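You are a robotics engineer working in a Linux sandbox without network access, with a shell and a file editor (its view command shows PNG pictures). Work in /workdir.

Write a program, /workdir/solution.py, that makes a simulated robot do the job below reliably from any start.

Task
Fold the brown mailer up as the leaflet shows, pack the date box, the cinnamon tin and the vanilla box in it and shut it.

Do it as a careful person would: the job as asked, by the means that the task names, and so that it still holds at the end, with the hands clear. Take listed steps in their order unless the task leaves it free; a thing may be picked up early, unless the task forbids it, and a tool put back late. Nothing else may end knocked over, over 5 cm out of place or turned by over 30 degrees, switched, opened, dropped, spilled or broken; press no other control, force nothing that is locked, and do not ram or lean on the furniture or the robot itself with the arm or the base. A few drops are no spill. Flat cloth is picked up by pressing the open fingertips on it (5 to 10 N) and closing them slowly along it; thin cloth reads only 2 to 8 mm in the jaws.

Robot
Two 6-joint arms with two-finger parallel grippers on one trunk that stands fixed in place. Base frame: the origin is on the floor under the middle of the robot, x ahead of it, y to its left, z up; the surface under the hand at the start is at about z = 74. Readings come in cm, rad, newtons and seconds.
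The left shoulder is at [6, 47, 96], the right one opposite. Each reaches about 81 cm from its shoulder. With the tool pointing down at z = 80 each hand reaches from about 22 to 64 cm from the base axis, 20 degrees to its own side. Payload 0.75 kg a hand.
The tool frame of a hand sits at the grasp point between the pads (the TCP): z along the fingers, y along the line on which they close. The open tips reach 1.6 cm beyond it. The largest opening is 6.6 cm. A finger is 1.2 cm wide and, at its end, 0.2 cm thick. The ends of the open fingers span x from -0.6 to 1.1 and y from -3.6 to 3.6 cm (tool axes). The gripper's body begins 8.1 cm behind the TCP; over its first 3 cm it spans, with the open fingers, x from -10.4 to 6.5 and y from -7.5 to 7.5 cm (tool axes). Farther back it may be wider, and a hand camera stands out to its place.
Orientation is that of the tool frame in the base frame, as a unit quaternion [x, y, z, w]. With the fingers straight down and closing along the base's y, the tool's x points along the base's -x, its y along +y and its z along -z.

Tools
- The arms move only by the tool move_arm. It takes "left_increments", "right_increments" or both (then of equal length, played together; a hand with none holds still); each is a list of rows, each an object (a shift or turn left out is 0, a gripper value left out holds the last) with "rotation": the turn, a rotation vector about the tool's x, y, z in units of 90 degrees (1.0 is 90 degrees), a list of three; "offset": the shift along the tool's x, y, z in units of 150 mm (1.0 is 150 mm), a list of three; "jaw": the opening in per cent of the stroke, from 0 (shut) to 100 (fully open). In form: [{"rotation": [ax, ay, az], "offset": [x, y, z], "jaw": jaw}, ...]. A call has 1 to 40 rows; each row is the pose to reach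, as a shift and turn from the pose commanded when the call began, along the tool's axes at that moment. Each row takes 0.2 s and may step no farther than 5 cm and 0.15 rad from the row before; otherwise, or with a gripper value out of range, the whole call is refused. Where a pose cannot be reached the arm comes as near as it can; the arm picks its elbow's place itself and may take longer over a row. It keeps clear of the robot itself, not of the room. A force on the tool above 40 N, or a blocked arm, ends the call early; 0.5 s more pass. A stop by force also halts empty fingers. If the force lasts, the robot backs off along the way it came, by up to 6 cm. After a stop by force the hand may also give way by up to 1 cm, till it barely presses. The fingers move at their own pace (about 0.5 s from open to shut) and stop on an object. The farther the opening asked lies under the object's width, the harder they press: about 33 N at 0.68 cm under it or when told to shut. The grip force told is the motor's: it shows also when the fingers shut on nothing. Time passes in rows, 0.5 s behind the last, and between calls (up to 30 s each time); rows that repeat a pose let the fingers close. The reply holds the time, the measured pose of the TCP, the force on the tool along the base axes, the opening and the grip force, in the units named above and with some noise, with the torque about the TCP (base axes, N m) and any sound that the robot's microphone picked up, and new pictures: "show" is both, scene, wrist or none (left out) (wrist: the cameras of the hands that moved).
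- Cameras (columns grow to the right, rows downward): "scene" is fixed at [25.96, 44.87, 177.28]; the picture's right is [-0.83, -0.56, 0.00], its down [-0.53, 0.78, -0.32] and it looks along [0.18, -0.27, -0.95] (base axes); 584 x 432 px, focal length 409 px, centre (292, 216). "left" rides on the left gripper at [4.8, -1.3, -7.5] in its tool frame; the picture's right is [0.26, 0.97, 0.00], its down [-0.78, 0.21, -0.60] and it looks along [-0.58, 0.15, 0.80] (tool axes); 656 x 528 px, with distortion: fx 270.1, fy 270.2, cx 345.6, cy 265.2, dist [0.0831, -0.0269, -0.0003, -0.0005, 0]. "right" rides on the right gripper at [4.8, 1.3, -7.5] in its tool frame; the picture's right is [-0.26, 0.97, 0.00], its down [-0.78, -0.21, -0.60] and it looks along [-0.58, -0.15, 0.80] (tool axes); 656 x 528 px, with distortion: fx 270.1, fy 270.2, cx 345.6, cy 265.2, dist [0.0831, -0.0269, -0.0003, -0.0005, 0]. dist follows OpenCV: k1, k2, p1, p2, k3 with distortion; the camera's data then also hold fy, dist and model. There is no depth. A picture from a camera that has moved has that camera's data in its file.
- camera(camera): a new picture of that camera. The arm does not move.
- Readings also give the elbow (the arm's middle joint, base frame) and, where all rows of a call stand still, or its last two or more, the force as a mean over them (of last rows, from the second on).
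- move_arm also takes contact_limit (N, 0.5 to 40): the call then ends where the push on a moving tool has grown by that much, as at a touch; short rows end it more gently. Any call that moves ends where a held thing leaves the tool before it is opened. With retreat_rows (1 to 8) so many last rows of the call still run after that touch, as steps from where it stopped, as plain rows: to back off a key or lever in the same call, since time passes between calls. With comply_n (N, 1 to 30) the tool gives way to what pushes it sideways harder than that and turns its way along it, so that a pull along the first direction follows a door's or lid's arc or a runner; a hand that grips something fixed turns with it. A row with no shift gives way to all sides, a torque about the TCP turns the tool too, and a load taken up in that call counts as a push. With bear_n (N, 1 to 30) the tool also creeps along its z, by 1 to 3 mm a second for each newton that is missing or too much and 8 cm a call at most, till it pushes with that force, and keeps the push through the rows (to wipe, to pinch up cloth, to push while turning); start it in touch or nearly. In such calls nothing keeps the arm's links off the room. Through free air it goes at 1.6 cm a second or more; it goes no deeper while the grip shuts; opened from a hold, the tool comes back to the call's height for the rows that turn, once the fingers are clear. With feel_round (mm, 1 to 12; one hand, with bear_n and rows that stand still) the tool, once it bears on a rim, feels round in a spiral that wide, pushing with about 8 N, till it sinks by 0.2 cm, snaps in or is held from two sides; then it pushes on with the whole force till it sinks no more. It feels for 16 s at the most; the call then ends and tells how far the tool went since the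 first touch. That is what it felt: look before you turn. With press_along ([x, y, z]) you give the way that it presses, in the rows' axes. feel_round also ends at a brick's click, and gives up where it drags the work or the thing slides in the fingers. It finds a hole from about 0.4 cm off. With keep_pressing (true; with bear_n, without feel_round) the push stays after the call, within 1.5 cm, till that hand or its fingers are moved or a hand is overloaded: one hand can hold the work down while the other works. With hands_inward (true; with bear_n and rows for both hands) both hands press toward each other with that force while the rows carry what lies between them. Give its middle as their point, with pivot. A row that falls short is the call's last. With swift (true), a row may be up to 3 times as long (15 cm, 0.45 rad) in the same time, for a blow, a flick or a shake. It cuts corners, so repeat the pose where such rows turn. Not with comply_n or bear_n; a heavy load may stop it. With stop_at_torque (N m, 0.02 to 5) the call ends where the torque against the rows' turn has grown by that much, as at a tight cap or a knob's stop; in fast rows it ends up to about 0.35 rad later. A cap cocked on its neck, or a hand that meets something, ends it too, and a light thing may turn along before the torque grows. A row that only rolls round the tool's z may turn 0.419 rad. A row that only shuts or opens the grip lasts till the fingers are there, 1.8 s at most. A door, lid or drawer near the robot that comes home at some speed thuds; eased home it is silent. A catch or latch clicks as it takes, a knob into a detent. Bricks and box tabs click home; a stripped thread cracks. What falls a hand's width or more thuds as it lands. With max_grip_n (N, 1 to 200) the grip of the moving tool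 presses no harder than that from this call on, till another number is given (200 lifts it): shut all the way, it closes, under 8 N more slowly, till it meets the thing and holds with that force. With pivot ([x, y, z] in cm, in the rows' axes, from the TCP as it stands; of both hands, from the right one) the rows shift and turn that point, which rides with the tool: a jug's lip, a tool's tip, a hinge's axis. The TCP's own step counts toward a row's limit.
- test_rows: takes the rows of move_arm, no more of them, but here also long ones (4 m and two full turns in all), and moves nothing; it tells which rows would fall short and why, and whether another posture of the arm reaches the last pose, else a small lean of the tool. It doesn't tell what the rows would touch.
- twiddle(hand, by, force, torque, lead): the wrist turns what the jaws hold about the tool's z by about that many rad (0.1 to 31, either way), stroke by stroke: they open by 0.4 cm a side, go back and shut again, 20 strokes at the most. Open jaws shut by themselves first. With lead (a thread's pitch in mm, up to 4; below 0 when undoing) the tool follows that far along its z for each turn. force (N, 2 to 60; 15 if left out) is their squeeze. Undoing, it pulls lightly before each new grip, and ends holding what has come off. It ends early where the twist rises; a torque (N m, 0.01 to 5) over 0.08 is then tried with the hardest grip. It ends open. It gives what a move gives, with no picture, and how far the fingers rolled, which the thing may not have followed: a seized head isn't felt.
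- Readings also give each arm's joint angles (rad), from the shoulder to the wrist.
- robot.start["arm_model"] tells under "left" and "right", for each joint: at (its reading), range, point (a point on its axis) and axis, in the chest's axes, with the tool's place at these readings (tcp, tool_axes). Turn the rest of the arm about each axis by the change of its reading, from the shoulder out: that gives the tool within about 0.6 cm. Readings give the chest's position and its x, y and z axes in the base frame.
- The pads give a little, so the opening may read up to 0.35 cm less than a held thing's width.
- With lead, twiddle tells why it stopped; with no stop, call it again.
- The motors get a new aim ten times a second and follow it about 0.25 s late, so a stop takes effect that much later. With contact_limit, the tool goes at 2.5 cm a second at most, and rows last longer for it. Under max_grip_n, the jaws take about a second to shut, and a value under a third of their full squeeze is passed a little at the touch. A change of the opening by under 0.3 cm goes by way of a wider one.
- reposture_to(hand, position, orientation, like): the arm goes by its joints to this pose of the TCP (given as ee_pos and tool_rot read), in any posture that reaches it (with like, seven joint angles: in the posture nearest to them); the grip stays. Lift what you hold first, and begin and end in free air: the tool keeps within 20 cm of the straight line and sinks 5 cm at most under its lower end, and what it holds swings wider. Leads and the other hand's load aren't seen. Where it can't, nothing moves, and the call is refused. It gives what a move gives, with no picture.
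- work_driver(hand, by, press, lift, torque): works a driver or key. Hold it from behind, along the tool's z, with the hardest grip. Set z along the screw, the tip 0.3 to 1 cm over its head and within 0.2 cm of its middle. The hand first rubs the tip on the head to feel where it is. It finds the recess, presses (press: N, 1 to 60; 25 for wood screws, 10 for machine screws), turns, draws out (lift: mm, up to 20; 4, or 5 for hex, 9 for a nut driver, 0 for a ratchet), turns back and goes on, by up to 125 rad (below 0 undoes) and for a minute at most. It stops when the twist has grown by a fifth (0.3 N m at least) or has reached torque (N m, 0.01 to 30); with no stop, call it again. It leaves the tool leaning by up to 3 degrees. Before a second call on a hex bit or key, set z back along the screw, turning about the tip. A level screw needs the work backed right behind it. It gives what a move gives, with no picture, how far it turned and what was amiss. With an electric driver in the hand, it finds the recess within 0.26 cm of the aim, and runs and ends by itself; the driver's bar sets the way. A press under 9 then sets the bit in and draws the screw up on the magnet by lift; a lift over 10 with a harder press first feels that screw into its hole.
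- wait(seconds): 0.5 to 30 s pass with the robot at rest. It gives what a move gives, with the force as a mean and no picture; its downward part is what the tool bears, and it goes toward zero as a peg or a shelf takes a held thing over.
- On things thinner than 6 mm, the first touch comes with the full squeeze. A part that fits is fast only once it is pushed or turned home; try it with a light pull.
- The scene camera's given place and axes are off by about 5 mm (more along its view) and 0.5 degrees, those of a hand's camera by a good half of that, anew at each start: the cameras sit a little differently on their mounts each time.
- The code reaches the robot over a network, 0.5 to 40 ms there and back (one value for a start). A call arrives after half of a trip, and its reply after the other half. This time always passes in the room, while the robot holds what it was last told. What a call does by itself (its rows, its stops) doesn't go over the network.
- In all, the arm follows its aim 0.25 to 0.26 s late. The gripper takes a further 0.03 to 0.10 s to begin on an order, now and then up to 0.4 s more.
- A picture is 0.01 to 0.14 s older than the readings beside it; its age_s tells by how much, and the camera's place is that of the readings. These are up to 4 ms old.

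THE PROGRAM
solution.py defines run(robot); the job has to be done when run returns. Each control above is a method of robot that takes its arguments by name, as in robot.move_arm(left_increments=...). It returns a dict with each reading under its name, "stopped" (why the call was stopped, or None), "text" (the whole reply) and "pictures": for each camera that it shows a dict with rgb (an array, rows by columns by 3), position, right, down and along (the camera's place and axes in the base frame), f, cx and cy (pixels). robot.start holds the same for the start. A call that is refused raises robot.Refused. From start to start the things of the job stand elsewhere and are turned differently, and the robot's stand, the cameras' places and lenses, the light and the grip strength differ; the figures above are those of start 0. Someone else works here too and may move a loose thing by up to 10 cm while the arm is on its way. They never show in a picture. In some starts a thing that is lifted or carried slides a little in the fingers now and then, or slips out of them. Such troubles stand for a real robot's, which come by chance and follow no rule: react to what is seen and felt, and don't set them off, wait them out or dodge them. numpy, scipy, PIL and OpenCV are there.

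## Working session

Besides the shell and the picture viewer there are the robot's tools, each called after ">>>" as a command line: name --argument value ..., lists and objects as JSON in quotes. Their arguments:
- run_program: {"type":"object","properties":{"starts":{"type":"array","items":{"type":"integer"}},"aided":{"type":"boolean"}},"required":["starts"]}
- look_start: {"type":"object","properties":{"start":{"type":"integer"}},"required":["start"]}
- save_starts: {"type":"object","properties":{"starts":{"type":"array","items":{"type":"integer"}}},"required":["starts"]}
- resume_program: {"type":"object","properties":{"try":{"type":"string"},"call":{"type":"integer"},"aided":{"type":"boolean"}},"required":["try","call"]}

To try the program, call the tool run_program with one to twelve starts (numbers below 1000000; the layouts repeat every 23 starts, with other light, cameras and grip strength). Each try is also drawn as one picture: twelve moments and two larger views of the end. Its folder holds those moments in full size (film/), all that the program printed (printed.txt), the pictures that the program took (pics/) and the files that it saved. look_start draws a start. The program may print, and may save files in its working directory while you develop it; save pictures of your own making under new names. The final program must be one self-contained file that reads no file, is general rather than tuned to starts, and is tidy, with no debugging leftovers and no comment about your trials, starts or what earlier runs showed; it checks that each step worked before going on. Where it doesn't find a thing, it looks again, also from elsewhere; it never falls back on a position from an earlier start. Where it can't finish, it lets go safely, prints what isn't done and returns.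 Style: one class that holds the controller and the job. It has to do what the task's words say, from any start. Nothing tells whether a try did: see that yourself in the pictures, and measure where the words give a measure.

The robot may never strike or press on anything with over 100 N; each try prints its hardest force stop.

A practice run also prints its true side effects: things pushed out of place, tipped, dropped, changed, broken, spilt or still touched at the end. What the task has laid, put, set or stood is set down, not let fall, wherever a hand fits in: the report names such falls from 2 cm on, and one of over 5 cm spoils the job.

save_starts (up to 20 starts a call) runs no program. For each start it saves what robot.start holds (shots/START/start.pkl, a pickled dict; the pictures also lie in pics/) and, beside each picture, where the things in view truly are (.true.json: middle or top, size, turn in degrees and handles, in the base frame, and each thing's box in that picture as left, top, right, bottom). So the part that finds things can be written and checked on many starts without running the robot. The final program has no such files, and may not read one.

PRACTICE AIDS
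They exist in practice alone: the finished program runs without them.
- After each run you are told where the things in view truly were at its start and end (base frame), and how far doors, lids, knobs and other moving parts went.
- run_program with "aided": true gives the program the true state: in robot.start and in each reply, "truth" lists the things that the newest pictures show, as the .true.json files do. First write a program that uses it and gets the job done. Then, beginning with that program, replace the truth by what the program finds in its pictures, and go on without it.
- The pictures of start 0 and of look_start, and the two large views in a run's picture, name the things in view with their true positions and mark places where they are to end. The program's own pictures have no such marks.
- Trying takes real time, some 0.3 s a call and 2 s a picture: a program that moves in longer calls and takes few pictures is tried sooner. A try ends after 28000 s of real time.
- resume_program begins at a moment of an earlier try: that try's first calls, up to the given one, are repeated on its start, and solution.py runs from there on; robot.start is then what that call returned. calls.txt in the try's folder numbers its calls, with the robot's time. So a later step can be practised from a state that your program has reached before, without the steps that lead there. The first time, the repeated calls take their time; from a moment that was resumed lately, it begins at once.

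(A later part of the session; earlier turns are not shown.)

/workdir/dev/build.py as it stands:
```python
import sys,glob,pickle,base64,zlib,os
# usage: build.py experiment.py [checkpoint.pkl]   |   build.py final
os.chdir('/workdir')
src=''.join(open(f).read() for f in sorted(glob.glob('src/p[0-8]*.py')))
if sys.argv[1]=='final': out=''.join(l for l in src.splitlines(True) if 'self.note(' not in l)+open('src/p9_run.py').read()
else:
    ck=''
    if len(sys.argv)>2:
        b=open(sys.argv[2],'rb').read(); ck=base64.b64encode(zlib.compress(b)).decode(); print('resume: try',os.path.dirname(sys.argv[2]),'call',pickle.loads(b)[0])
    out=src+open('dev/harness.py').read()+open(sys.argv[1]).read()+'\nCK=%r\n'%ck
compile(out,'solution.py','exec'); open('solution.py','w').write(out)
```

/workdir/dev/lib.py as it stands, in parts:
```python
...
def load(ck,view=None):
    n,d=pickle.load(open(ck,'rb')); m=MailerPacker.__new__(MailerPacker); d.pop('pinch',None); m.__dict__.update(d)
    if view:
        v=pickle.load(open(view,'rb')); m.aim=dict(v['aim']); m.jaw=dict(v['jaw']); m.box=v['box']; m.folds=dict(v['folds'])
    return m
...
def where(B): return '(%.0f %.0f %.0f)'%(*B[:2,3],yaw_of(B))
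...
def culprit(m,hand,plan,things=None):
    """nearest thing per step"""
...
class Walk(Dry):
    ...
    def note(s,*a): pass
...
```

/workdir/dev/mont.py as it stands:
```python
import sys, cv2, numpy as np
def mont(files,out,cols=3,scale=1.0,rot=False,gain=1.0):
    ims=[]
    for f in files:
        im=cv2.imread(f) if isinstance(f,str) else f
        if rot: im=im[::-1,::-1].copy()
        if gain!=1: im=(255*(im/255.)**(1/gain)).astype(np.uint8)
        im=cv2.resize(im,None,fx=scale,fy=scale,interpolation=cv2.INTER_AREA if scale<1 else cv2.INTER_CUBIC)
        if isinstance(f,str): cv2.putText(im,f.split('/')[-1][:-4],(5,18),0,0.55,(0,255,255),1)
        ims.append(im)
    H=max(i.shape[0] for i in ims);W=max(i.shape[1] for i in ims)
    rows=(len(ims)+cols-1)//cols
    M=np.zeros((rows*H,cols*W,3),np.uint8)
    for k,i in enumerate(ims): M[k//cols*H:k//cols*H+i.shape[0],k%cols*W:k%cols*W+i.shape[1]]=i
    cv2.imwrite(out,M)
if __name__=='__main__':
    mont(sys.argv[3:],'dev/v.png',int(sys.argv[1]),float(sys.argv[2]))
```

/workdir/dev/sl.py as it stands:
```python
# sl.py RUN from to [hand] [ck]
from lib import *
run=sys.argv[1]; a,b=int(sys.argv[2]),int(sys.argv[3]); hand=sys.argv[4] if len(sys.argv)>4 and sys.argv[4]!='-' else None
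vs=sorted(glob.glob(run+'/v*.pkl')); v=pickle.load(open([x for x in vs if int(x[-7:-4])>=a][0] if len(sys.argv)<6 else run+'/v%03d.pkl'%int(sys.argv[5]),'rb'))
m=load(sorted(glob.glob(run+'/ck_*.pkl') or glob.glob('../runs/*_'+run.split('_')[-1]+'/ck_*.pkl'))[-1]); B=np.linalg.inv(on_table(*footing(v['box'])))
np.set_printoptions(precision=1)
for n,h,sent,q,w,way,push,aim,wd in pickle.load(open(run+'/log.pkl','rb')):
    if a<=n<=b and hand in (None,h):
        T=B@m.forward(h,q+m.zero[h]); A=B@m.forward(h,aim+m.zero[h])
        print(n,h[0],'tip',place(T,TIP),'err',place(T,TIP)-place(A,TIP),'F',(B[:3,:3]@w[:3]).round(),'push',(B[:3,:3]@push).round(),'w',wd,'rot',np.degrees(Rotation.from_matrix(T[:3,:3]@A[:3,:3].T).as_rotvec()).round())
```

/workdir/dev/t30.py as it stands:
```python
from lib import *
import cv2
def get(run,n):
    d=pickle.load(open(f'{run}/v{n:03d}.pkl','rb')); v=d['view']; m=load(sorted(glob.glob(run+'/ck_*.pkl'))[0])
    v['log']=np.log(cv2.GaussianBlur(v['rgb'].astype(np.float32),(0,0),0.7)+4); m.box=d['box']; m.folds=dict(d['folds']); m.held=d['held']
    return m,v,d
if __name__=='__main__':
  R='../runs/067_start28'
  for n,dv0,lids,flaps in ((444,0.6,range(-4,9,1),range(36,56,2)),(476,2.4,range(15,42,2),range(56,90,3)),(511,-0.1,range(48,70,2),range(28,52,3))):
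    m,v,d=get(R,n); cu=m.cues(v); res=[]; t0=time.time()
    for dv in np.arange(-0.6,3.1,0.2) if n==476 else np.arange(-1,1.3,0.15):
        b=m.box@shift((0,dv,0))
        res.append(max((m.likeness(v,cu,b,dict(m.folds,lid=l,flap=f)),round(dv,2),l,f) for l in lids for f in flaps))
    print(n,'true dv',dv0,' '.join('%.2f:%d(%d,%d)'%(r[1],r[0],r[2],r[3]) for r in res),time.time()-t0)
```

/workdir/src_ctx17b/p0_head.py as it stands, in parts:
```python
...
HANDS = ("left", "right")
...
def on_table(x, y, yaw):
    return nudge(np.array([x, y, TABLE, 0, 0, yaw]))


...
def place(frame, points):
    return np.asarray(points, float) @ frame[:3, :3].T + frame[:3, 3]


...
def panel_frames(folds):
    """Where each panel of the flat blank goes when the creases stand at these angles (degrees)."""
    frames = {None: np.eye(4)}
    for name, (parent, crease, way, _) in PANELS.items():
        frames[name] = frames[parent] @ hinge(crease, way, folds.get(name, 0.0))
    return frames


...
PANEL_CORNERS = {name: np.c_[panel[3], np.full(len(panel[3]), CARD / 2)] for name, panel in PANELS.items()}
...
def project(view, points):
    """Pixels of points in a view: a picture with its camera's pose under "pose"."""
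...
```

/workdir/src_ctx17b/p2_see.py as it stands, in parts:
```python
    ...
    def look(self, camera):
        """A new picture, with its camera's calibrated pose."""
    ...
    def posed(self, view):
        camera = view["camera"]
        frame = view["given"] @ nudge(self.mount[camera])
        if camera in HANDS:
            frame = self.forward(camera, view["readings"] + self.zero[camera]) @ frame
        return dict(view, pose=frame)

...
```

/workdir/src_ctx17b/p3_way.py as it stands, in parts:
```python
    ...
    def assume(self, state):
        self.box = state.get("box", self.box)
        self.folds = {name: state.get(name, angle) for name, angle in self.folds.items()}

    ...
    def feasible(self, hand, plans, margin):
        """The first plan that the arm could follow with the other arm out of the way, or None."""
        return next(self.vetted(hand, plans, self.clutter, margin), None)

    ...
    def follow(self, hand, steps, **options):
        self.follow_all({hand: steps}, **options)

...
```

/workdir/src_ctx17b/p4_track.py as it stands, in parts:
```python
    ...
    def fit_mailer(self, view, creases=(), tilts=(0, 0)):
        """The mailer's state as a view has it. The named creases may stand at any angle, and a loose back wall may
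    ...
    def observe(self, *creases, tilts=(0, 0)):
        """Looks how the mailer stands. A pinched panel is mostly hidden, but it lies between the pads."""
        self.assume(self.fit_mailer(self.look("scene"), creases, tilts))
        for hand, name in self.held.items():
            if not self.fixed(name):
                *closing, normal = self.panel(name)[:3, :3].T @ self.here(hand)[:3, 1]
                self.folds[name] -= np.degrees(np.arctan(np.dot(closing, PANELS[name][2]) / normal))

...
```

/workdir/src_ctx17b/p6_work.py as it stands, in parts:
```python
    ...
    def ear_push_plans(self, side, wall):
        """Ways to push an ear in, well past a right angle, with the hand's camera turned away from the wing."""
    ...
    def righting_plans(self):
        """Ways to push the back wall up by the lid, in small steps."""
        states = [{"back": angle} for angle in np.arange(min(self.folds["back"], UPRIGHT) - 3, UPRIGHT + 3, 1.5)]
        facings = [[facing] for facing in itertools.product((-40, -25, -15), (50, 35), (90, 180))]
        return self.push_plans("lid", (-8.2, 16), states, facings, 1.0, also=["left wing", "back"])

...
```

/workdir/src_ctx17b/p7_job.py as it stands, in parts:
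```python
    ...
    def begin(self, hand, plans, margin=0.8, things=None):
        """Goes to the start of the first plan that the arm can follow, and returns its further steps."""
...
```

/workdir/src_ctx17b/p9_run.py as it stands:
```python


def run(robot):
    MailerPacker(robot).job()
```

```bash
cd /workdir/runs && for s in 86 90 91 101; do echo "## $s"; grep "take\|gripped\|slid\|down r\|packed\|STOPPED\|thud" 079_start$s/log.txt | grep -v touch_down| cut -c1-150; done; cd ../dev; cat show.py | head -30
```

```text
## 86
   [348] take date box seen [ 0.1 -0.2] r tip [ 17.8 -40.8  10.7] err [-0.  -0.1  0. ] F [0.1 0.5 0.3] w 6.56
   [351] gripped r tip [ 17.9 -41.    2.1] err [-0. -0. -0.] F [-0.6  0.7  5.7] w 4.91
   [361] slid 0.15 r tip [ 0.   1.2 10.7] err [ 0.  -0.   0.1] F [-3.3 -6.1 -0.9] w 4.91
   [363] down r tip [-0.1  1.3  1. ] err [-0.1  0.1  0.1] F [-2.  -6.1  3.1] w 4.91
   [366] packed at [-0.1  0.5  1.6] r tip [-0.1  1.2 10.2] err [-0.1 -0.  -0.4] F [ 0.1  0.1 -1.8] w 5.63
   [377] take cinnamon tin seen [ 0.1 -0.2] r tip [ 14.6 -32.7  10.8] err [0.  0.1 0.2] F [-2.4 -1.3  0.1] w 6.61
   [380] gripped r tip [ 14.6 -33.    2.1] err [-0.1  0.  -0.1] F [-1.5  0.4  0.8] w 0.0
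!! [380] t=744 the cinnamon tin packed: the cinnamon tin is not in the hand (pack>take)
   [395] take cinnamon tin seen [0.3 0. ] r tip [ 17.3 -38.6  10.8] err [-0.1  0.3  0.1] F [-4.5 -2.2  0.1] w 6.57
   [398] gripped r tip [ 17.5 -38.7   2.1] err [-0.1 -0.  -0. ] F [1.5 0.3 5.4] w 4.42
   [405] slid -0.00 r tip [-0.1  1.3 10.6] err [-0.1  0.1  0. ] F [-2.2 -5.7 -0.7] w 4.42
   [407] down r tip [-0.1  1.2  2.6] err [-0.1 -0.   0.1] F [-0.6 -1.6  1.6] w 4.42
   [410] packed at [-0.1  0.1  1.6] r tip [-0.2  1.2 10. ] err [-0.2  0.  -0.6] F [-0.6  0.9 -1.9] w 5.13
   [421] take vanilla box seen [ 0.1 -0.1] r tip [ 11.  -25.7  10.8] err [0.  0.1 0.2] F [-1.5 -2.6  0.2] w 5.39
   [424] gripped r tip [ 11.2 -25.9   2.1] err [ 0. -0. -0.] F [0.3 0.7 2. ] w 2.86
   [428] slid -0.30 r tip [-0.  -0.2 10.7] err [-0.   0.   0.2] F [-2.8 -5.5  0.3] w 2.86
   [430] down r tip [-0.2 -0.2  4.7] err [-0.2  0.1  0.1] F [-0.2  0.7  2.2] w 2.86
   [433] packed at [-0.2 -0.5  0. ] r tip [-0.1 -0.3 10. ] err [-0.1 -0.  -0.5] F [ 0.9  0.1 -1.7] w 3.66
## 90
   [373] take date box seen [-0.   0.1] r tip [  9.3 -18.7  10.7] err [-0.4  0.3  0. ] F [-4.5 -3.1 -0.2] w 6.6
   [376] gripped r tip [  9.6 -18.5   3.7] err [-0.   0.5  1.5] F [-3.8 -4.  15.2] w 0.0
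!! [376] t=775 the date box packed: the date box is not in the hand (pack>take)
   [390] take date box seen [-0.1  0.1] r tip [ 11.4 -18.5  10.8] err [-0.4  0.3  0.1] F [-3.6 -2.9 -0.5] w 6.62
   [393] gripped r tip [ 11.4 -18.8   2. ] err [-0.4  0.1 -0.2] F [-1.7  0.5  1.9] w 4.91
   [399] slid -0.31 r tip [ 0.   1.2 10.5] err [ 0. -0. -0.] F [-1.8 -6.3 -0.9] w 4.91
   [401] down r tip [0.1 1.5 1.3] err [0.1 0.  0.4] F [-2.1 -6.8  5. ] w 4.91
   [404] packed at [0.2 0.3 1.6] r tip [ 0.1  1.5 10.2] err [ 0.1  0.  -0.3] F [ 1.7  3.9 -1. ] w 5.59
   [414] take cinnamon tin seen [-0.1 -0.1] r tip [  6.4 -26.8  10.8] err [-0.2  0.1  0.1] F [-2.7 -2.1  0.1] w 6.57
   [417] gripped r tip [  6.6 -26.9   2.2] err [-0.  0.  0.] F [0.3 1.5 4.8] w 4.42
   [423] slid -0.00 r tip [ 0.1  1.1 10.5] err [ 0.1 -0.1 -0.1] F [-2.3 -6.2 -0.8] w 4.42
   [425] down r tip [0.1 1.1 2.7] err [ 0.1 -0.1  0.1] F [-0.5 -2.   3.5] w 4.42
   [428] packed at [0.  0.1 1.5] r tip [-0.   1.2 10.2] err [-0.   0.  -0.4] F [ 0.8  2.3 -1.6] w 5.09
   [438] take vanilla box seen [0.2 0.1] r tip [  4.5 -34.4  10.7] err [-0.1 -0.1  0. ] F [-2.  -2.1  0.8] w 5.4
   [441] gripped r tip [  4.2 -34.4   2. ] err [-0.1 -0.1 -0.1] F [-0.2 -1.2  1.9] w 2.83
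   [448] slid -0.38 r tip [ 0.2 -0.3 10.6] err [0.2 0.  0.1] F [-1.8 -6.4 -0.1] w 2.82
   [450] down r tip [ 0.3 -0.3  4.7] err [-0.  0.  0.] F [-0.2  1.6  0.7] w 2.82
   [453] packed at [ 0.  -0.5 -0. ] r tip [ 0.5 -0.4  9.9] err [ 0.1 -0.1 -0.6] F [-0.7 -1.1 -2. ] w 3.6
## 91
   [251] STOPPED stopped in row 4 (left hand): the held thing left the tool; the commanded pose is now the measured one
   [400] take date box seen [-0.1  0.1] r tip [ 14.2 -36.4  10.7] err [-0.1  0.1  0. ] F [-3.4 -1.4 -0.6] w 6.58
   [403] gripped r tip [ 14.2 -36.6   2.2] err [-0.1 -0.   0. ] F [1.2 0.7 4.2] w 4.94
   [409] slid 0.02 r tip [ 0.   1.1 10.6] err [ 0.  -0.1  0. ] F [-2.6 -5.2 -1.4] w 4.94
   [411] down r tip [-0.1  1.3  1.2] err [-0.1  0.1  0.3] F [-0.5 -2.4  1.9] w 4.94
   [414] packed at [0.1 0.3 1.6] r tip [ 0.   1.1 10.2] err [ 0.  -0.1 -0.4] F [ 0.7 -1.1 -1.5] w 5.61
   [424] take cinnamon tin seen [-0.1  0.2] r tip [ 20.3 -30.5  10.8] err [-0.2  0.2  0.1] F [-5.1 -3.4  0.4] w 6.61
   [427] gripped r tip [ 20.2 -30.7   2. ] err [-0.2  0.1 -0.1] F [3.3 0.6 6.1] w 4.39
   [428] STOPPED stopped in row 7 (right hand): the held thing left the tool; the commanded pose is now the measured one
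!! [428] t=816 the cinnamon tin packed: stopped in row 7 (right hand): the held thing left the tool; the commanded pose is now the (pack>take)
   [442] take cinnamon tin seen [0.1 0. ] r tip [ 19.3 -30.8  10.7] err [-0.2  0.2  0.1] F [-4.7 -2.3 -0.9] w 6.63
   [445] gripped r tip [ 19.3 -30.7   2. ] err [-0.2  0.3 -0.1] F [1.4 0.1 3.6] w 4.4
   [451] slid -0.43 r tip [ 0.2  1.1 10.5] err [ 0.2 -0.1 -0.1] F [-2.7 -5.8 -0.3] w 4.4
   [453] down r tip [-0.   1.5  2.6] err [-0.  -0.1  0.1] F [-1.9 -4.   4.5] w 4.4
   [456] packed at [0.1 0.3 1.6] r tip [-0.   1.5  9.9] err [-0.  -0.1 -0.7] F [ 0.1 -0.7 -2.9] w 5.09
   [466] take vanilla box seen [0.3 0.3] r tip [ 26.  -25.8  10.7] err [-0.4  0.4  0. ] F [-6.6 -3.5 -0.7] w 5.39
   [469] gripped r tip [ 25.9 -26.    2.1] err [-0.1  0.1 -0.1] F [0.9 0.9 5.4] w 2.83
   [474] slid 0.30 r tip [-0.  -0.3 10.5] err [-0. -0. -0.] F [-2.  -5.8 -0.1] w 2.83
   [476] down r tip [-0.1 -0.3  4.8] err [-0.1 -0.   0.2] F [-0.1  0.5  2.8] w 2.83
   [479] packed at [ 0.2 -0.2  0. ] r tip [-0.1 -0.4 10. ] err [-0.1 -0.1 -0.5] F [-0.4 -1.1 -2.3] w 3.65
## 101
   [359] take date box seen [-0.4 -0.1] r tip [  4.1 -31.5  10.7] err [-0.1  0.1  0.1] F [-2.3 -2.2  0.7] w 6.59
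   [362] gripped r tip [  4.5 -31.6   2.1] err [-0.  -0.1 -0.1] F [1.4 0.5 6.2] w 4.93
   [368] slid -0.00 r tip [-0.2  1.1 10.4] err [-0.2 -0.1 -0.1] F [-2.5 -5.4 -0.3] w 4.93
   [370] down r tip [-0.1  1.2  0.8] err [-0.1 -0.  -0.1] F [-0.3 -1.9  0.8] w 4.93
   [373] packed at [-0.1  0.2  1.6] r tip [-0.2  1.2 10.1] err [-0.2  0.  -0.5] F [ 0.1 -0.4 -1.9] w 5.59
   [383] take cinnamon tin seen [-0.2 -0.2] r tip [  3.1 -23.   10.7] err [-0.2  0.2  0. ] F [-2.6 -2.1  0. ] w 6.62
   [386] gripped r tip [  3.3 -23.    2.1] err [-0.3 -0.  -0.1] F [ 0.7 -0.3  4.6] w 4.41
   [392] slid -0.30 r tip [-0.1  1.1 10.7] err [-0.1 -0.1  0.1] F [-2.4 -5.2 -0.2] w 4.41
   [394] down r tip [-0.1  1.5  2.5] err [-0.1  0.  -0. ] F [-0.8  1.1  0.2] w 4.41
   [397] packed at [0.1 0.3 1.6] r tip [-0.1  1.4 10.1] err [-0.1 -0.1 -0.4] F [-0.8 -0.7 -1.7] w 5.07
   [408] take vanilla box seen [0.1 0. ] r tip [  3.1 -15.3  10.7] err [-0.4  0.2  0. ] F [-1.4 -4.   0.7] w 5.41
   [411] gripped r tip [  3.6 -15.6   2.2] err [-0.1 -0.1  0.1] F [-1.8 -0.7  4.1] w 2.8
   [415] slid -1.68 r tip [-0.1 -0.3 10.7] err [-0.1  0.   0.2] F [-2.7 -6.2 -0.8] w 2.8
   [417] down r tip [ 1.9 -0.4  4.8] err [ 0.2 -0.2  0.1] F [-0.6  0.9  0.4] w 2.8
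   [420] packed at [ 1.9 -0.6 -0. ] r tip [ 1.8 -0.5 10.1] err [ 0.2 -0.2 -0.4] F [-0.9 -0.3 -2. ] w 3.62
# show.py RUN calls... [crop l t r b] [scale]
import sys,pickle,numpy as np,cv2
def show(run,calls,crop=None,k=1,cols=3,out='/workdir/dev/v.png',gain=1.0):
    ims=[]
    for c in calls:
        d=pickle.load(open(f'{run}/v{c:03d}.pkl','rb')); im=d['view']['rgb']
        if crop: im=im[crop[1]:crop[3],crop[0]:crop[2]]
        im=cv2.resize(np.clip(im*gain,0,255).astype(np.uint8),None,fx=k,fy=k,interpolation=cv2.INTER_CUBIC).copy()
        cv2.putText(im,str(c),(4,16),0,0.55,(255,255,0),2); ims.append(im)
    H=max(i.shape[0] for i in ims); W=max(i.shape[1] for i in ims)
    ims=[np.pad(i,((0,H-i.shape[0]),(0,W-i.shape[1]),(0,0))) for i in ims]
    while len(ims)%cols and len(ims)>cols: ims.append(ims[0]*0)
    cv2.imwrite(out,np.vstack([np.hstack(ims[i:i+cols]) for i in range(0,len(ims),cols)])[...,::-1])
if __name__=='__main__':
    a=sys.argv
    show(a[1],[int(x) for x in a[2].split(',')],eval(a[3]) if len(a)>3 else None,float(a[4]) if len(a)>4 else 1,int(a[5]) if len(a)>5 else 3)
```

```bash
cd /workdir/dev && python3 sl.py ../runs/079_start83 160 169 left | cut -c1-170; grep " begin \|touch_down" ../runs/079_start83/log.txt | tail -3 | cut -c1-200; python3 - <<'EOF'
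import pickle,glob
for r in sorted(glob.glob('../runs/079_*')):
    o=[]
    fs=sorted(glob.glob(r+'/v*.pkl'))
    for i,f in enumerate(fs):
        d=pickle.load(open(f,'rb'))
        if d['tag']=='fold_ear':
            p=pickle.load(open(fs[i-1],'rb'))
            g=lambda d:[round(d['truth'].get('brown mailer '+n,{}).get('now',-99)) for n in ('back wall','left back ear','left lid wing','lid')]
            print(r[-8:],fs[i-1][-7:-4],g(p),'est',[round(p['folds'][k]) for k in ('back','left back ear','left wing')],'->',f[-7:-4],g(d)); break
EOF
python3 show.py ../runs/079_start83 160,164,170 None 1 3 2>&1 | tail -1; ls ../runs/079_start83/v1[56]*
```

```text
161 l tip [-37.   -6.6  26. ] err [-0.  -0.1 -0. ] F [-0.  1.  0.] push [0. 0. 0.] w 0.03 rot [ 0. -0.  0.]
165 l tip [-8.3  7.4  5.2] err [-2.8  2.1  0.4] F [-11.   6.   2.] push [ 1.  2. -0.] w 0.03 rot [ 1. -0.  5.]
167 l tip [-12.1   4.4   4.9] err [ 0.1 -0.1 -0.1] F [ 1. -3.  0.] push [0. 0. 0.] w 0.03 rot [-0.  0.  0.]
168 l tip [-17.6   4.1   9. ] err [ 0.  -0.1 -0.3] F [ 1.  0. -2.] push [0. 0. 0.] w 0.03 rot [-0. -0.  0.]
   [65] touch_down (34.0 20.0 -79) moved [0. 0. 0.] [0. 0. 0.] 
   [134] begin (35.8 23.3 -101) moved [0. 0. 0.] [0. 0. 0.] 
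start101 152 [76, 4, 1, 0] est [75, 2, 1] -> 161 [81, 91, 1, 1]
_start81 163 [76, 4, 3, 0] est [75, 4, 2] -> 172 [80, 90, 3, 1]
_start83 160 [75, 4, 8, 0] est [74, 6, 4] -> 170 [92, 76, 8, 0]
_start84 168 [76, 4, 1, 0] est [75, 1, 1] -> 177 [81, 90, 1, 1]
_start85 170 [76, 5, 0, -1] est [74, 6, -1] -> 179 [79, 92, 0, 1]
_start86 158 [75, 4, 7, 0] est [75, 3, 3] -> 167 [79, 90, 7, 1]
_start87 158 [76, 4, 2, 0] est [75, 4, 0] -> 167 [80, 90, 2, 1]
_start88 174 [76, 5, 0, 0] est [74, 6, -1] -> 183 [79, 91, 0, 1]
_start89 157 [76, 4, 0, 0] est [75, 2, 0] -> 166 [80, 91, 0, 1]
_start90 164 [75, 4, 4, -1] est [72, 6, 2] -> 173 [79, 92, 4, 1]
_start91 161 [75, 4, 6, 0] est [75, 5, 6] -> 170 [80, 88, 6, 1]
_start94 156 [76, 4, 5, 0] est [76, 2, 3] -> 164 [80, 90, 5, 1]
FileNotFoundError: [Errno 2] No such file or directory: '../runs/079_start83/v164.pkl'
../runs/079_start83/v155.pkl
../runs/079_start83/v157.pkl
../runs/079_start83/v160.pkl
```

```bash
cd /workdir/dev && cat > t.py <<'EOF'
from lib import *
from t30 import get
for run,n in (('../runs/079_start83',160),('../runs/079_start86',158)):
    m,v,d=get(run,n); m.aim=dict(d['aim']); m.jaw=d['jaw']; m.clutter=d['clutter']; m.zero=d['zero']
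    m.assume(m.fit_mailer(m.posed(v) if 0 else v))
    print(where(m.box),{k:round(x) for k,x in m.folds.items() if abs(x)>.5})
    for w in (m.folds['left wing'],8):
        m.folds['left wing']=w
        for p in m.ear_push_plans('left','back'): print(round(w),culprit(m,'left',p))
EOF
OMP_NUM_THREADS=1 python3 t.py | cut -c1-200; ls ../runs/079_start83/film; grep -n "16[0-9] " ../runs/079_start83/calls.txt
```

```text
(39 22 -91) {'front': 90, 'back': 76, 'left back ear': 6, 'left wing': 4, 'right back ear': -15}
4 lee 0.39 things 0.4 | things 0.8 | Lwing 1.0 | Lwing 1.0 | Lwing 1.5 | Lwing 2.3 | Linner 2.0 | Lwing 2.0 | Lwing 1.4 | Lfront ear 1.1 | Lwing 0.9
4 lee 0.47 things 4.6 | Lwing 1.4 | Lwing 1.3 | Lwing 1.5 | Lwing 1.7 | Linner 2.4 | Linner 2.1 | Linner 2.0 | Lfront ear 1.7 | Lfront ear 1.1 | Lwing 0.9
4 lee 0.52 things 4.2 | Lwing 1.3 | Lwing 1.5 | Lwing 1.9 | Lwing 1.9 | Linner 2.0 | Linner 2.1 | Linner 2.0 | Lfront ear 1.7 | Lfront ear 1.1 | Lwing 0.9
4 lee 0.57 Lwing 4.6 | Lwing 1.1 | Lwing 1.6 | Linner 2.2 | Linner 1.9 | Linner 2.1 | Linner 2.1 | Lfront ear 2.1 | Lfront ear 1.5 | Lfront ear 1.2 | Lwing 0.9
8 lee 0.39 things 0.4 | things 0.8 | Lwing 1.1 | Lwing 1.0 | Lwing 1.1 | Lwing 1.9 | Linner 2.0 | Lwing 1.9 | Lwing 1.5 | Lfront ear 1.1 | Lwing 0.8
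8 lee 0.47 things 4.6 | Lwing 1.4 | Lwing 1.4 | Lwing 1.5 | Lwing 1.5 | Linner 2.4 | Linner 2.1 | Linner 2.0 | Lfront ear 1.7 | Lfront ear 1.1 | Lwing 0.8
8 lee 0.52 things 4.2 | Lwing 1.2 | Lwing 1.5 | Lwing 1.8 | Lwing 1.9 | Linner 2.0 | Linner 2.1 | Linner 2.0 | Lfront ear 1.7 | Lfront ear 1.1 | Lwing 0.8
8 lee 0.57 Lwing 4.5 | Lwing 0.9 | Lwing 1.5 | Lwing 2.1 | Linner 1.9 | Linner 2.1 | Linner 2.1 | Lfront ear 2.1 | Lfront ear 1.5 | Lfront ear 1.2 | Lwing 0.8
(39 22 -92) {'front': 90, 'back': 75, 'left back ear': 3, 'left wing': 3, 'right back ear': -19}
3 lee 0.38 things 0.2 | things 0.7 | Lwing 1.0 | Lwing 1.1 | Lwing 1.7 | Lwing 2.5 | Linner 2.1 | Linner 2.1 | Lwing 1.6 | Lfront ear 1.2 | Lfront ear 0.9
3 lee 0.45 things 4.4 | Lwing 1.2 | Lwing 1.3 | Lwing 1.6 | Lwing 1.8 | Linner 2.5 | Linner 2.1 | Linner 2.0 | Lfront ear 1.8 | Lfront ear 1.1 | Lfront ear 0.9
3 lee 0.51 things 4.2 | Lwing 1.1 | Lwing 1.4 | Lwing 2.0 | Lwing 2.0 | Linner 2.0 | Linner 2.1 | Linner 2.0 | Lfront ear 1.7 | Lfront ear 1.2 | Lfront ear 0.9
3 lee 0.56 Lwing 4.5 | Lwing 0.9 | Lwing 1.6 | Linner 2.2 | Linner 2.0 | Linner 2.1 | Linner 2.1 | Linner 2.1 | Lfront ear 1.6 | Lfront ear 1.3 | Lfront ear 0.9
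8 lee 0.38 things 0.2 | things 0.7 | Lwing 1.2 | Lwing 1.1 | Lwing 1.1 | Lwing 2.0 | Linner 2.1 | Linner 2.1 | Lwing 1.4 | Lfront ear 1.2 | Lwing 0.8
8 lee 0.45 things 4.4 | Lwing 1.2 | Lwing 1.4 | Lwing 1.5 | Lwing 1.5 | Lwing 2.5 | Linner 2.1 | Linner 2.0 | Lfront ear 1.8 | Lfront ear 1.1 | Lwing 0.8
8 lee 0.51 things 4.2 | Lwing 1.0 | Lwing 1.4 | Lwing 1.8 | Lwing 2.0 | Linner 2.0 | Linner 2.1 | Linner 2.0 | Lfront ear 1.7 | Lfront ear 1.2 | Lwing 0.8
8 lee 0.56 Lwing 4.2 | Lwing 0.8 | Lwing 1.3 | Lwing 2.1 | Linner 2.0 | Linner 2.1 | Linner 2.1 | Linner 2.1 | Lfront ear 1.6 | Lfront ear 1.3 | Lwing 0.8
00_0s.png
01_30s.png
02_66s.png
03_89s.png
04_122s.png
05_172s.png
06_208s.png
07_257s.png
08_335s.png
09_373s.png
10_413s.png
11_421s.png
160:160 262.6 s camera
161:161 264.8 s move_arm
162:162 265.9 s reposture_to
163:163 267.3 s reposture_to
164:164 268.7 s reposture_to
165:165 274.2 s move_arm
166:166 286.7 s wait
167:167 288.9 s move_arm
168:168 290.4 s move_arm
169:169 292.3 s reposture_to
```

```bash
cd /workdir/dev && cat > t.py <<'EOF'
from lib import *
m=load('../runs/079_start83/ck_f170.pkl')
print(where(m.box),{k:round(x) for k,x in m.folds.items() if abs(x)>.5})
for p in m.ear_push_plans('left','front'): print('front',culprit(m,'left',p))
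m=load('../runs/079_start83/ck_f176.pkl')
print(where(m.box),{k:round(x) for k,x in m.folds.items() if abs(x)>.5})
for site in (None,(38.5,23,-90)):
  if site: m.box=on_table(*site[:2],np.radians(site[2]))
  for p in m.ear_push_plans('left','back'): print('back',culprit(m,'left',p,m.clutter))
  for p in m.ear_push_plans('left','front'): print('front',culprit(m,'left',p,m.clutter))
  print([bool(m.feasible('left',m.righting_plans(),0))])
  for p in list(m.righting_plans())[:4]: print('right',culprit(m,'left',p,m.clutter))
EOF
OMP_NUM_THREADS=1 python3 t.py | cut -c1-200; cat mkck.py; cat e1.py
```

```text
(40 21 -98) {'front': 91, 'back': 88, 'left back ear': 78, 'left wing': 23, 'right back ear': -15}
front lee 0.52 Lwing 6.1 | Louter 3.3 | Louter 3.3 | Lwing 3.0 | Lwing 1.6 | Lwing 0.3 | Lwing -0.7 | Lwing -1.3 | Lwing -1.2 | Lwing -0.9 | Lwing -0.0
front lee 0.55 Lwing 6.3 | Louter 3.2 | Louter 3.2 | Lwing 3.0 | Lwing 1.4 | Lwing -0.0 | Lwing -1.1 | Lwing -1.4 | Lwing -1.4 | Lwing -1.1 | Lwing -0.0
front lee 0.55 front 5.8 | Louter 3.2 | Louter 3.2 | Lwing 2.8 | Lwing 1.1 | Lwing -0.4 | Lwing -1.5 | Lwing -1.3 | Lwing -1.5 | Lwing -1.0 | Lwing -0.0
front lee 0.55 front 4.9 | Louter 3.3 | front 3.1 | Lwing 2.3 | Lwing 0.7 | Lwing -0.8 | Lwing -1.6 | Lwing -1.6 | Lwing -1.6 | Lwing -0.9 | Lwing -0.0
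(40 21 -97) {'front': 91, 'back': 92, 'left back ear': 75, 'left wing': 23, 'right back ear': -12}
back lee 0.48 things 2.5 | Lwing 0.5 | Lwing -0.5 | Lwing -1.0 | Lwing -1.5 | Lwing -1.0 | Lwing -0.5 | Lwing -0.1 | Lwing -0.0 | Lwing -0.1 | Lwing -0.1
back lee 0.56 Lwing 4.0 | Lwing 0.6 | Lwing -0.3 | Lwing -0.8 | Lwing -0.7 | Lwing -0.3 | Lwing 0.1 | Lwing 0.4 | Lwing 0.2 | Lwing -0.0 | Lwing -0.1
back lee 0.57 Lwing 4.2 | Lwing 0.7 | Lwing -0.1 | Lwing -0.4 | Lwing -0.1 | Lwing 0.3 | Lwing 0.6 | Lwing 0.7 | Lwing 0.4 | Lwing 0.1 | Lwing -0.1
back lee 0.54 Lwing 4.4 | Lwing 0.9 | Lwing 0.2 | Lwing 0.1 | Lwing 0.5 | Lwing 0.8 | Lfront ear 0.6 | Lfront ear 0.5 | Lfront ear 0.4 | Lwing 0.2 | Lwing -0.1
front lee 0.51 Lwing 5.1 | Louter 3.3 | Louter 3.3 | Lwing 2.2 | Lwing 1.3 | Lwing 0.2 | Lwing -0.7 | Lwing -1.5 | Lwing -1.4 | Lwing -1.3 | Lwing -0.5
front lee 0.55 Lwing 5.3 | Louter 3.2 | Louter 3.2 | Lwing 2.2 | Lwing 0.6 | Lwing -0.2 | Lwing -1.1 | Lwing -1.6 | Lwing -1.3 | Lwing -1.2 | Lwing -0.5
front lee 0.55 Lwing 5.1 | Louter 3.2 | Louter 3.2 | Lwing 1.9 | Lwing 0.3 | Lwing -0.6 | Lwing -1.4 | Lwing -1.4 | Lwing -1.4 | Lwing -1.2 | Lwing -0.5
front lee 0.55 Lwing 4.6 | Louter 3.3 | front 3.1 | Lwing 1.4 | Lwing -0.1 | Lwing -0.9 | Lwing -1.2 | Lwing -1.4 | Lwing -1.6 | Lwing -1.3 | Lwing -0.5
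[True]
right lee 0.09 flap 6.3 | flap 3.5 | flap 1.2 | flap 1.3 | flap 1.5 | flap 1.6
right lee 0.05 things 5.3 | flap 3.3 | flap 1.1 | flap 1.2 | flap 1.3 | flap 1.4
right lee 0.32 flap 3.5 | flap 1.3 | flap -1.1 | flap -1.0 | flap -0.9 | flap -0.8
right lee 0.30 flap 3.6 | lid 1.6 | flap -0.5 | flap -0.4 | flap -0.3 | flap -0.2
back lee 0.54 Lwing 3.8 | Lwing 0.5 | Lwing -0.5 | Lwing -1.0 | Lwing -1.5 | Lwing -1.0 | Lwing -0.5 | Lwing -0.1 | Lwing -0.0 | Lwing -0.1 | Lwing -0.1
back lee 0.57 Lwing 4.0 | Lwing 0.6 | Lwing -0.3 | Lwing -0.8 | Lwing -0.7 | Lwing -0.3 | Lwing 0.1 | Lwing 0.4 | Lwing 0.2 | Lwing -0.0 | Lwing -0.1
back lee 0.53 Lwing 4.2 | Lwing 0.7 | Lwing -0.1 | Lwing -0.4 | Lwing -0.1 | Lwing 0.3 | Lwing 0.6 | Lwing 0.7 | Lwing 0.4 | Lwing 0.1 | Lwing -0.1
back lee 0.50 Lwing 4.4 | Lwing 0.9 | Lwing 0.2 | Lwing 0.1 | Lwing 0.5 | Lwing 0.8 | Lfront ear 0.6 | Lfront ear 0.5 | Lfront ear 0.4 | Lwing 0.2 | Lwing -0.1
front lee 0.43 none -1.4 | none -4.2 | none 2.1 | Lwing 2.2 | Lwing 1.3 | Lwing 0.2 | Lwing -0.7 | Lwing -1.5 | Lwing -1.4 | Lwing -1.3 | Lwing -0.5
front lee 0.51 Lwing 5.3 | none 2.2 | Louter 3.2 | Lwing 2.2 | Lwing 0.6 | Lwing -0.2 | Lwing -1.1 | Lwing -1.6 | Lwing -1.3 | Lwing -1.2 | Lwing -0.5
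front lee 0.54 Lwing 5.1 | Louter 3.2 | Louter 3.2 | Lwing 1.9 | Lwing 0.3 | Lwing -0.6 | Lwing -1.4 | Lwing -1.4 | Lwing -1.4 | Lwing -1.2 | Lwing -0.5
front lee 0.53 Lwing 4.6 | Louter 3.3 | front 3.1 | Lwing 1.4 | Lwing -0.1 | Lwing -0.9 | Lwing -1.2 | Lwing -1.4 | Lwing -1.6 | Lwing -1.3 | Lwing -0.5
[True]
right lee 0.33 flap 6.3 | flap 3.5 | flap 1.2 | flap 1.3 | flap 1.5 | flap 1.6
right lee 0.31 flap 6.3 | flap 3.3 | flap 1.1 | flap 1.2 | flap 1.3 | flap 1.4
right lee 0.50 flap 3.5 | flap 1.3 | flap -1.1 | flap -1.0 | flap -0.9 | flap -0.8
right lee 0.48 flap 3.6 | lid 1.6 | flap -0.5 | flap -0.4 | flap -0.3 | flap -0.2
# mkck.py RUN n : a checkpoint at a camera call n (state before that look's fit)
from lib import *
run,n=sys.argv[1],int(sys.argv[2])
cks=sorted((pickle.load(open(c,'rb')) for c in glob.glob(run+'/ck_*.pkl')),key=lambda c:c[0])
before=[c for c in cks if c[0]<=n]; after=[c for c in cks if c[0]>=n]
d=dict((after[0] if after else before[-1])[1]); d['done']=before[-1][1].get('done',0) if before else d.get('done',0)
v=pickle.load(open(f'{run}/v{n:03d}.pkl','rb'))
for k in ('box','folds','held','jaw','locked','goods','packed','clutter'): d[k]=v[k]
m=MailerPacker.__new__(MailerPacker); m.__dict__.update(d)
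for h in HANDS:
    L=[e for e in pickle.load(open(run+'/log.pkl','rb')) if e[0]<=n and e[1]==h]
    if L and np.abs(L[-1][3]+m.zero[h]-v['aim'][h]).max()<0.06:
        _,_,sent,q,w,way,push,aim,wd=L[-1]; d['sent'][h]=sent; d['way'][h]=way; d['push'][h]=push; d['aim'][h]=aim+m.zero[h]; print(h,'from log',L[-1][0])
    else:
        d['aim'][h]=v['aim'][h]; d['push'][h]=np.zeros(3); d['sent'][h]=m.forward(h,v['aim'][h]-m.zero[h]); print(h,'from joints')
d['fresh']=True
pickle.dump((n,d),open(f'{run}/ck_c{n}.pkl','wb')); print('done',d['done'],list(d['stands']))
UPTO=3
def experiment(m):
    m.observe('left outer','back')
    steps = m.begin("left", m.roll_plans('left'), -0.5)
    m.follow("left", steps[:6], step=1.2); m.follow("left", steps[6:13], step=0.8, hold=1); m.robot.wait(seconds=12)
    m.let_go('left'); m.recover(); m.peek('curled')
    o=m.follow
    def follow(h,steps,**k):
        for s in steps:
            o(h,[s],**k)
            if 'left top' in s[2]: m.note(h,str({short(n):round(a) for n,a in s[2].items() if n!='push'}))
    m.follow=follow
    try: m.lock_side('left')
    finally: m.locked=[]; m.peek('rolled',('scene','left'))
```

```bash
cd /workdir/dev && cat > ov.py <<'EOF'
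# ov.py RUN n,n,.. : picture crops with the true (green) and believed-after-fit (yellow) outlines
from lib import *
from t30 import get
NAMES={'front wall':'front','back wall':'back','lid':'lid','tuck flap':'flap',**{f'{d} {a}':f'{d} {b}' for d in HANDS for a,b in (('front ear','front ear'),('back ear','back ear'),('outer wall','outer'),('wall top','top'),('inner wall','inner'),('lid wing','wing'))}}
def truefolds(d): return {NAMES[k[13:]]:t['now'] for k,t in d['truth'].items() if k[13:] in NAMES and 'now' in t}
def draw(im,view,box,folds,c0,k,col):
    F=panel_frames(folds)
    for n,P in PANEL_CORNERS.items(): cv2.polylines(im,[np.int32(((project(view,place(box@F[n],P))-c0)+0.5)*k)],True,col,1)
def crop(view,box,k=3,r=75):
    c=project(view,place(box,(0,0,4))).astype(int); c0=np.clip(c-r,0,np.array(view['rgb'].shape[1::-1])-2*r)
    return cv2.resize(view['rgb'][c0[1]:c0[1]+2*r,c0[0]:c0[0]+2*r],None,fx=k,fy=k,interpolation=cv2.INTER_CUBIC),c0
if __name__=='__main__':
    ims=[]
    for n in map(int,sys.argv[2].split(',')):
        m,v,d=get(sys.argv[1],n); m.locked=d['locked']; st=m.fit_mailer(v,*(d['ask'] or ()))
        a,c0=crop(v,st['box']); b=a.copy(); draw(b,v,st['box'],st,c0,3,(255,255,0)); c=a.copy(); draw(c,v,st['box'],{**st,**truefolds(d)},c0,3,(0,255,0)); ims.append(np.hstack([a,b,c]))
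    cv2.imwrite('v.png',np.vstack(ims)[...,::-1])
EOF
OMP_NUM_THREADS=1 python3 ov.py ../runs/079_start83 160,170
```

```text
(no output)
```

View /workdir/dev/v.png

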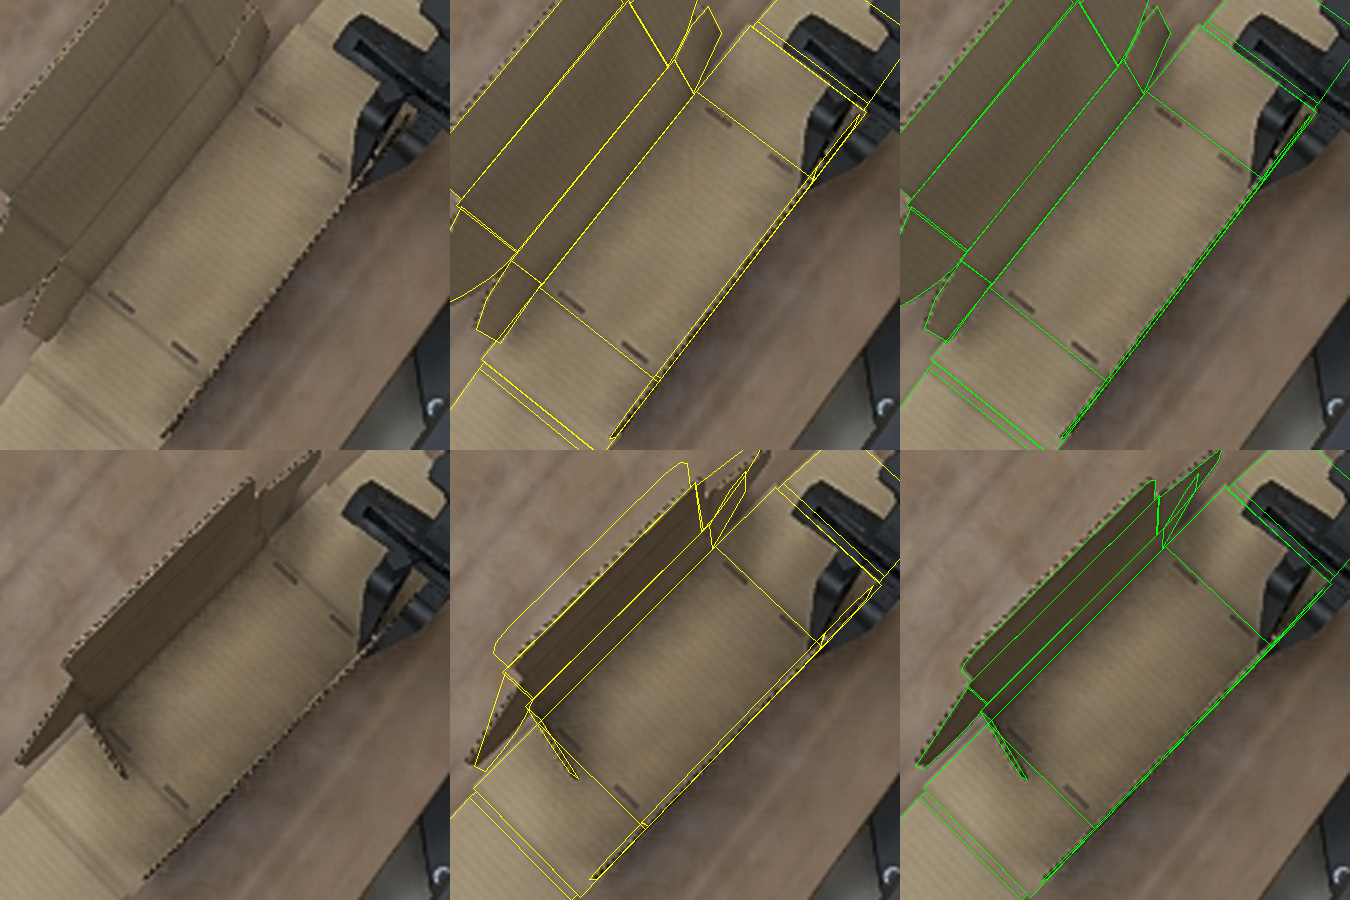

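```bash
cd /workdir/dev && python3 mkck.py ../runs/079_start83 160 && cat > e1.py <<'EOF'
def experiment(m):
    m.observe()
    steps = m.begin("left", m.ear_push_plans('left','back'), -0.4)
    for s in steps:
        m.follow("left",[s],step=1.2); m.note('left',str(round(s[2].get('left back ear',0)))); m.peek('',('left',))
    m.look('scene')
EOF
cd .. && python3 dev/build.py dev/e1.py runs/079_start83/ck_c160.pkl
```

```text
left from joints
right from log 159
done 2 [(41, 26.5, -109), (35.5, 23, -100), (38.5, 23, -90)]
resume: try runs/079_start83 call 160
```

>>> resume_program --try "runs/079_start83" --call 160 --aided true

```text
start 83: the program ran to its end; ended at 279 s after 26 calls; force stops 0; side effects: kit box front is still touched; kit box right front ear is still touched; kit box left back ear is still touched; picture: runs/080_start83/film.png
truly, at the start (base frame, cm): brown mailer middle [34.1, 19.9, 74.1], turned -79.0 degrees; date box middle [45.3, -16.5, 76.4], turned 170.0 degrees; brown mailer inside top [34.5, 20.0, 74.3], turned -79.0 degrees; cinnamon tin middle [44.2, -24.9, 76.4], turned 173.0 degrees; vanilla box middle [43.3, -32.6, 76.4], turned 176.0 degrees; brown mailer right outer wall middle [36.8, 6.2, 74.1], turned to -0.0 degrees (shut 90.0, open 0.0); goods board middle [44.3, -24.4, 74.8], turned 173.0 degrees; brown mailer right front ear middle [27.1, 5.5, 74.1], turned to -0.0 degrees (shut 90.0, open 0.0); brown mailer right wall top middle [37.6, 2.3, 74.1], turned to 0.0 degrees (shut 90.0, open 0.0); brown mailer front wall middle [24.5, 18.0, 74.1], turned to 0.0 degrees (shut 90.0, open 0.0); brown mailer right back ear middle [46.1, 9.3, 74.1], turned to 0.0 degrees (shut 90.0, open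 0.0); brown mailer right inner wall middle [38.4, -1.6, 74.1], turned to 0.0 degrees (shut 90.0, open 0.0); brown mailer back wall middle [43.7, 21.8, 74.1], turned to -0.0 degrees (shut 90.0, open 0.0); brown mailer left front ear middle [22.2, 30.6, 74.1], turned to -0.0 degrees (shut 90.0, open 0.0); brown mailer left outer wall middle [31.4, 33.7, 74.1], turned to 0.0 degrees (shut 90.0, open 0.0); brown mailer right lid wing middle [55.5, 12.0, 74.1], turned to 0.0 degrees (shut 90.0, open 0.0)
truly, at the end (base frame, cm): brown mailer middle [39.2, 22.4, 74.5], turned -92.0 degrees; date box middle [45.3, -16.5, 76.4], turned 170.0 degrees; brown mailer inside top [39.6, 22.4, 74.7], turned -92.0 degrees; cinnamon tin middle [44.2, -24.9, 76.4], turned 173.0 degrees; vanilla box middle [43.3, -32.6, 76.4], turned 176.0 degrees; brown mailer right front ear middle [32.6, 9.8, 77.6], turned to 0.1 degrees (shut 90.0, open 0.0); brown mailer left back ear middle [43.4, 34.4, 78.0], turned to 36.4 degrees (shut 90.0, open 0.0); brown mailer left outer wall middle [39.7, 36.4, 74.5], turned to -7.9 degrees (shut 90.0, open 0.0); brown mailer left lid wing middle [42.4, 33.8, 87.8], turned to 7.6 degrees (shut 90.0, open 0.0); brown mailer right outer wall middle [38.7, 8.4, 74.2], turned to 2.3 degrees (shut 90.0, open 0.0); brown mailer left wall top middle [39.9, 40.4, 74.1], turned to 5.7 degrees (shut 90.0, open 0.0); brown mailer right wall top middle [38.6, 4.5, 74.2], turned to 0.4 degrees (shut 90.0, open 0.0); brown mailer front wall middle [33.1, 22.5, 78.1], turned to 90.4 degrees (shut 90.0, open 0.0); brown mailer left front ear middle [33.6, 35.3, 78.5], turned to 1.2 degrees (shut 90.0, open 0.0); brown mailer left inner wall middle [40.0, 44.3, 74.2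], turned to 1.5 degrees (shut 90.0, open 0.0); brown mailer right back ear middle [44.8, 9.4, 77.6], turned to -14.8 degrees (shut 90.0, open 0.0)
truly, parts that move: brown mailer right outer wall turns from 90 (shut) to 0 (open) degrees: -0 at the start, -6.2 to 2.4 on the way, 2.3 at the end; brown mailer right front ear turns from 90 (shut) to 0 (open) degrees: -0 at the start, -1.5 to 1.5 on the way, 0.1 at the end; brown mailer right wall top turns from 90 (shut) to 0 (open) degrees: 0 at the start, -1 to 1 on the way, 0.4 at the end; brown mailer front wall turns from 90 (shut) to 0 (open) degrees: 0 at the start, -1.9 to 90.4 on the way, 90.4 at the end; brown mailer right back ear turns from 90 (shut) to 0 (open) degrees: 0 at the start, -72.3 to 1 on the way, -14.8 at the end; brown mailer right inner wall turns from 90 (shut) to 0 (open) degrees: 0 at the start, -0.7 to 0.7 on the way, -0.3 at the end; brown mailer back wall turns from 90 (shut) to 0 (open) degrees: -0 at the start, -0.4 to 160.4 on the way, 76.5 at the end; brown mailer left front ear turns from 90 (shut) to 0 (open) degrees: -0 at the start, -0 to 5.9 on the way, 1.2 at the end
```

```bash
cd /workdir && cat runs/080_start83/log.txt | cut -c1-220; cat runs/080_start83/printed.txt; ls runs/080_start83/v*
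```

```text
   [162] experiment (38.8 23.0 -91) moved [0.  0.3 0. ] [ 0.  0. -1.] 
   [166] 0 l tip [-15.    9.1   3.5] err [-0.1 -0.  -0.1] F [-1.1  0.9  1.2] w 0.0
   [167] t=269.6 peek  Lbackear=4 Lwing=8 front=88 Rbackear=-15 floor[0.1 0.  0.2]
   [168] 6 l tip [-14.7   7.5   3.5] err [-0.  -0.2 -0.4] F [-0.7  3.5 -3.2] w 0.0
   [169] t=270.6 peek  Lbackear=5 Lwing=8 front=88 Rbackear=-15 floor[0.1 0.  0.2]
   [170] 24 l tip [-14.3   5.7   3.9] err [ 0.2 -0.3 -0.5] F [-1.1  2.1 -1.8] w 0.0
   [171] t=271.6 peek  Lbackear=22 Lwing=8 front=88 floor[0.1 0.  0.2]
   [172] 42 l tip [-13.6   4.3   4.4] err [ 0.2 -0.2 -0.4] F [-0.8  3.4 -2.4] w 0.0
   [173] t=272.6 peek  Lbackear=33 Lwing=8 front=88 Rbackear=-15 floor[0.1 0.  0.2]
   [174] 59 l tip [-13.1   3.8   4.8] err [-0.3  0.2 -0.2] F [-3.3  4.3  1.1] w 0.0
   [175] t=273.6 peek  Lbackear=32 Louter=-3 Lwing=8 front=89 Rbackear=-15 floor[ 0.  -0.1  0.3]
   [176] 77 l tip [-12.4   3.5   5.1] err [-0.8  0.6  0. ] F [-5.   5.3  0.5] w 0.0
   [177] t=274.6 peek  Lbackear=32 Louter=-7 Ltop=3 Lwing=8 front=89 Rbackear=-15 floor[ 0.  -0.2  0.5]
   [178] 95 l tip [-11.7   3.8   5.3] err [-1.6  1.2  0.1] F [-10.5   4.4  -0.2] w 0.0
   [179] t=275.6 peek  Lbackear=33 Louter=-9 Lwing=8 Ltop=5 Router=2 front=90 floor[ 0.  -0.2  0.6]
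   [180] 113 l tip [-11.2   4.5   5.4] err [-2.6  1.7  0.3] F [-15.    6.    2.3] w 0.0
   [181] t=276.7 peek  Lbackear=35 Louter=-9 Lwing=8 Router=2 Ltop=5 front=90 floor[ 0.  -0.2  0.6]
   [182] 131 l tip [-10.8   5.6   5.4] err [-3.5  2.2  0.5] F [-19.8   2.7   6.8] w 0.0
   [183] t=277.7 peek  Lbackear=35 Louter=-9 Lwing=8 Router=2 Ltop=5 front=90 Rbackear=-15 floor[ 0.1 -0.1  0.6]
   [184] 149 l tip [-10.7   7.2   5.5] err [-4.4  2.7  0.8] F [-21.8   3.   12.2] w 0.0
   [185] t=278.7 peek  Lbackear=36 Louter=-8 Lwing=8 Router=2 Ltop=6 front=90 Rbackear=-15 floor[0.5 0.3 0.5]
runs/080_start83/v162.pkl
runs/080_start83/v167.pkl
runs/080_start83/v169.pkl
runs/080_start83/v171.pkl
runs/080_start83/v173.pkl
runs/080_start83/v175.pkl
runs/080_start83/v177.pkl
runs/080_start83/v179.pkl
runs/080_start83/v181.pkl
runs/080_start83/v183.pkl
runs/080_start83/v185.pkl
runs/080_start83/v186.pkl
```

```bash
cd /workdir/dev && python3 show.py ../runs/080_start83 169,173,177,183 None 1 2; python3 - <<'EOF'
import cv2,pickle,numpy as np
a=cv2.imread('/workdir/dev/v.png'); print(a.shape)
cv2.imwrite('/workdir/dev/v.png',np.clip(a*1.4,0,255).astype(np.uint8))
EOF
```

```text
(1056, 1312, 3)
```

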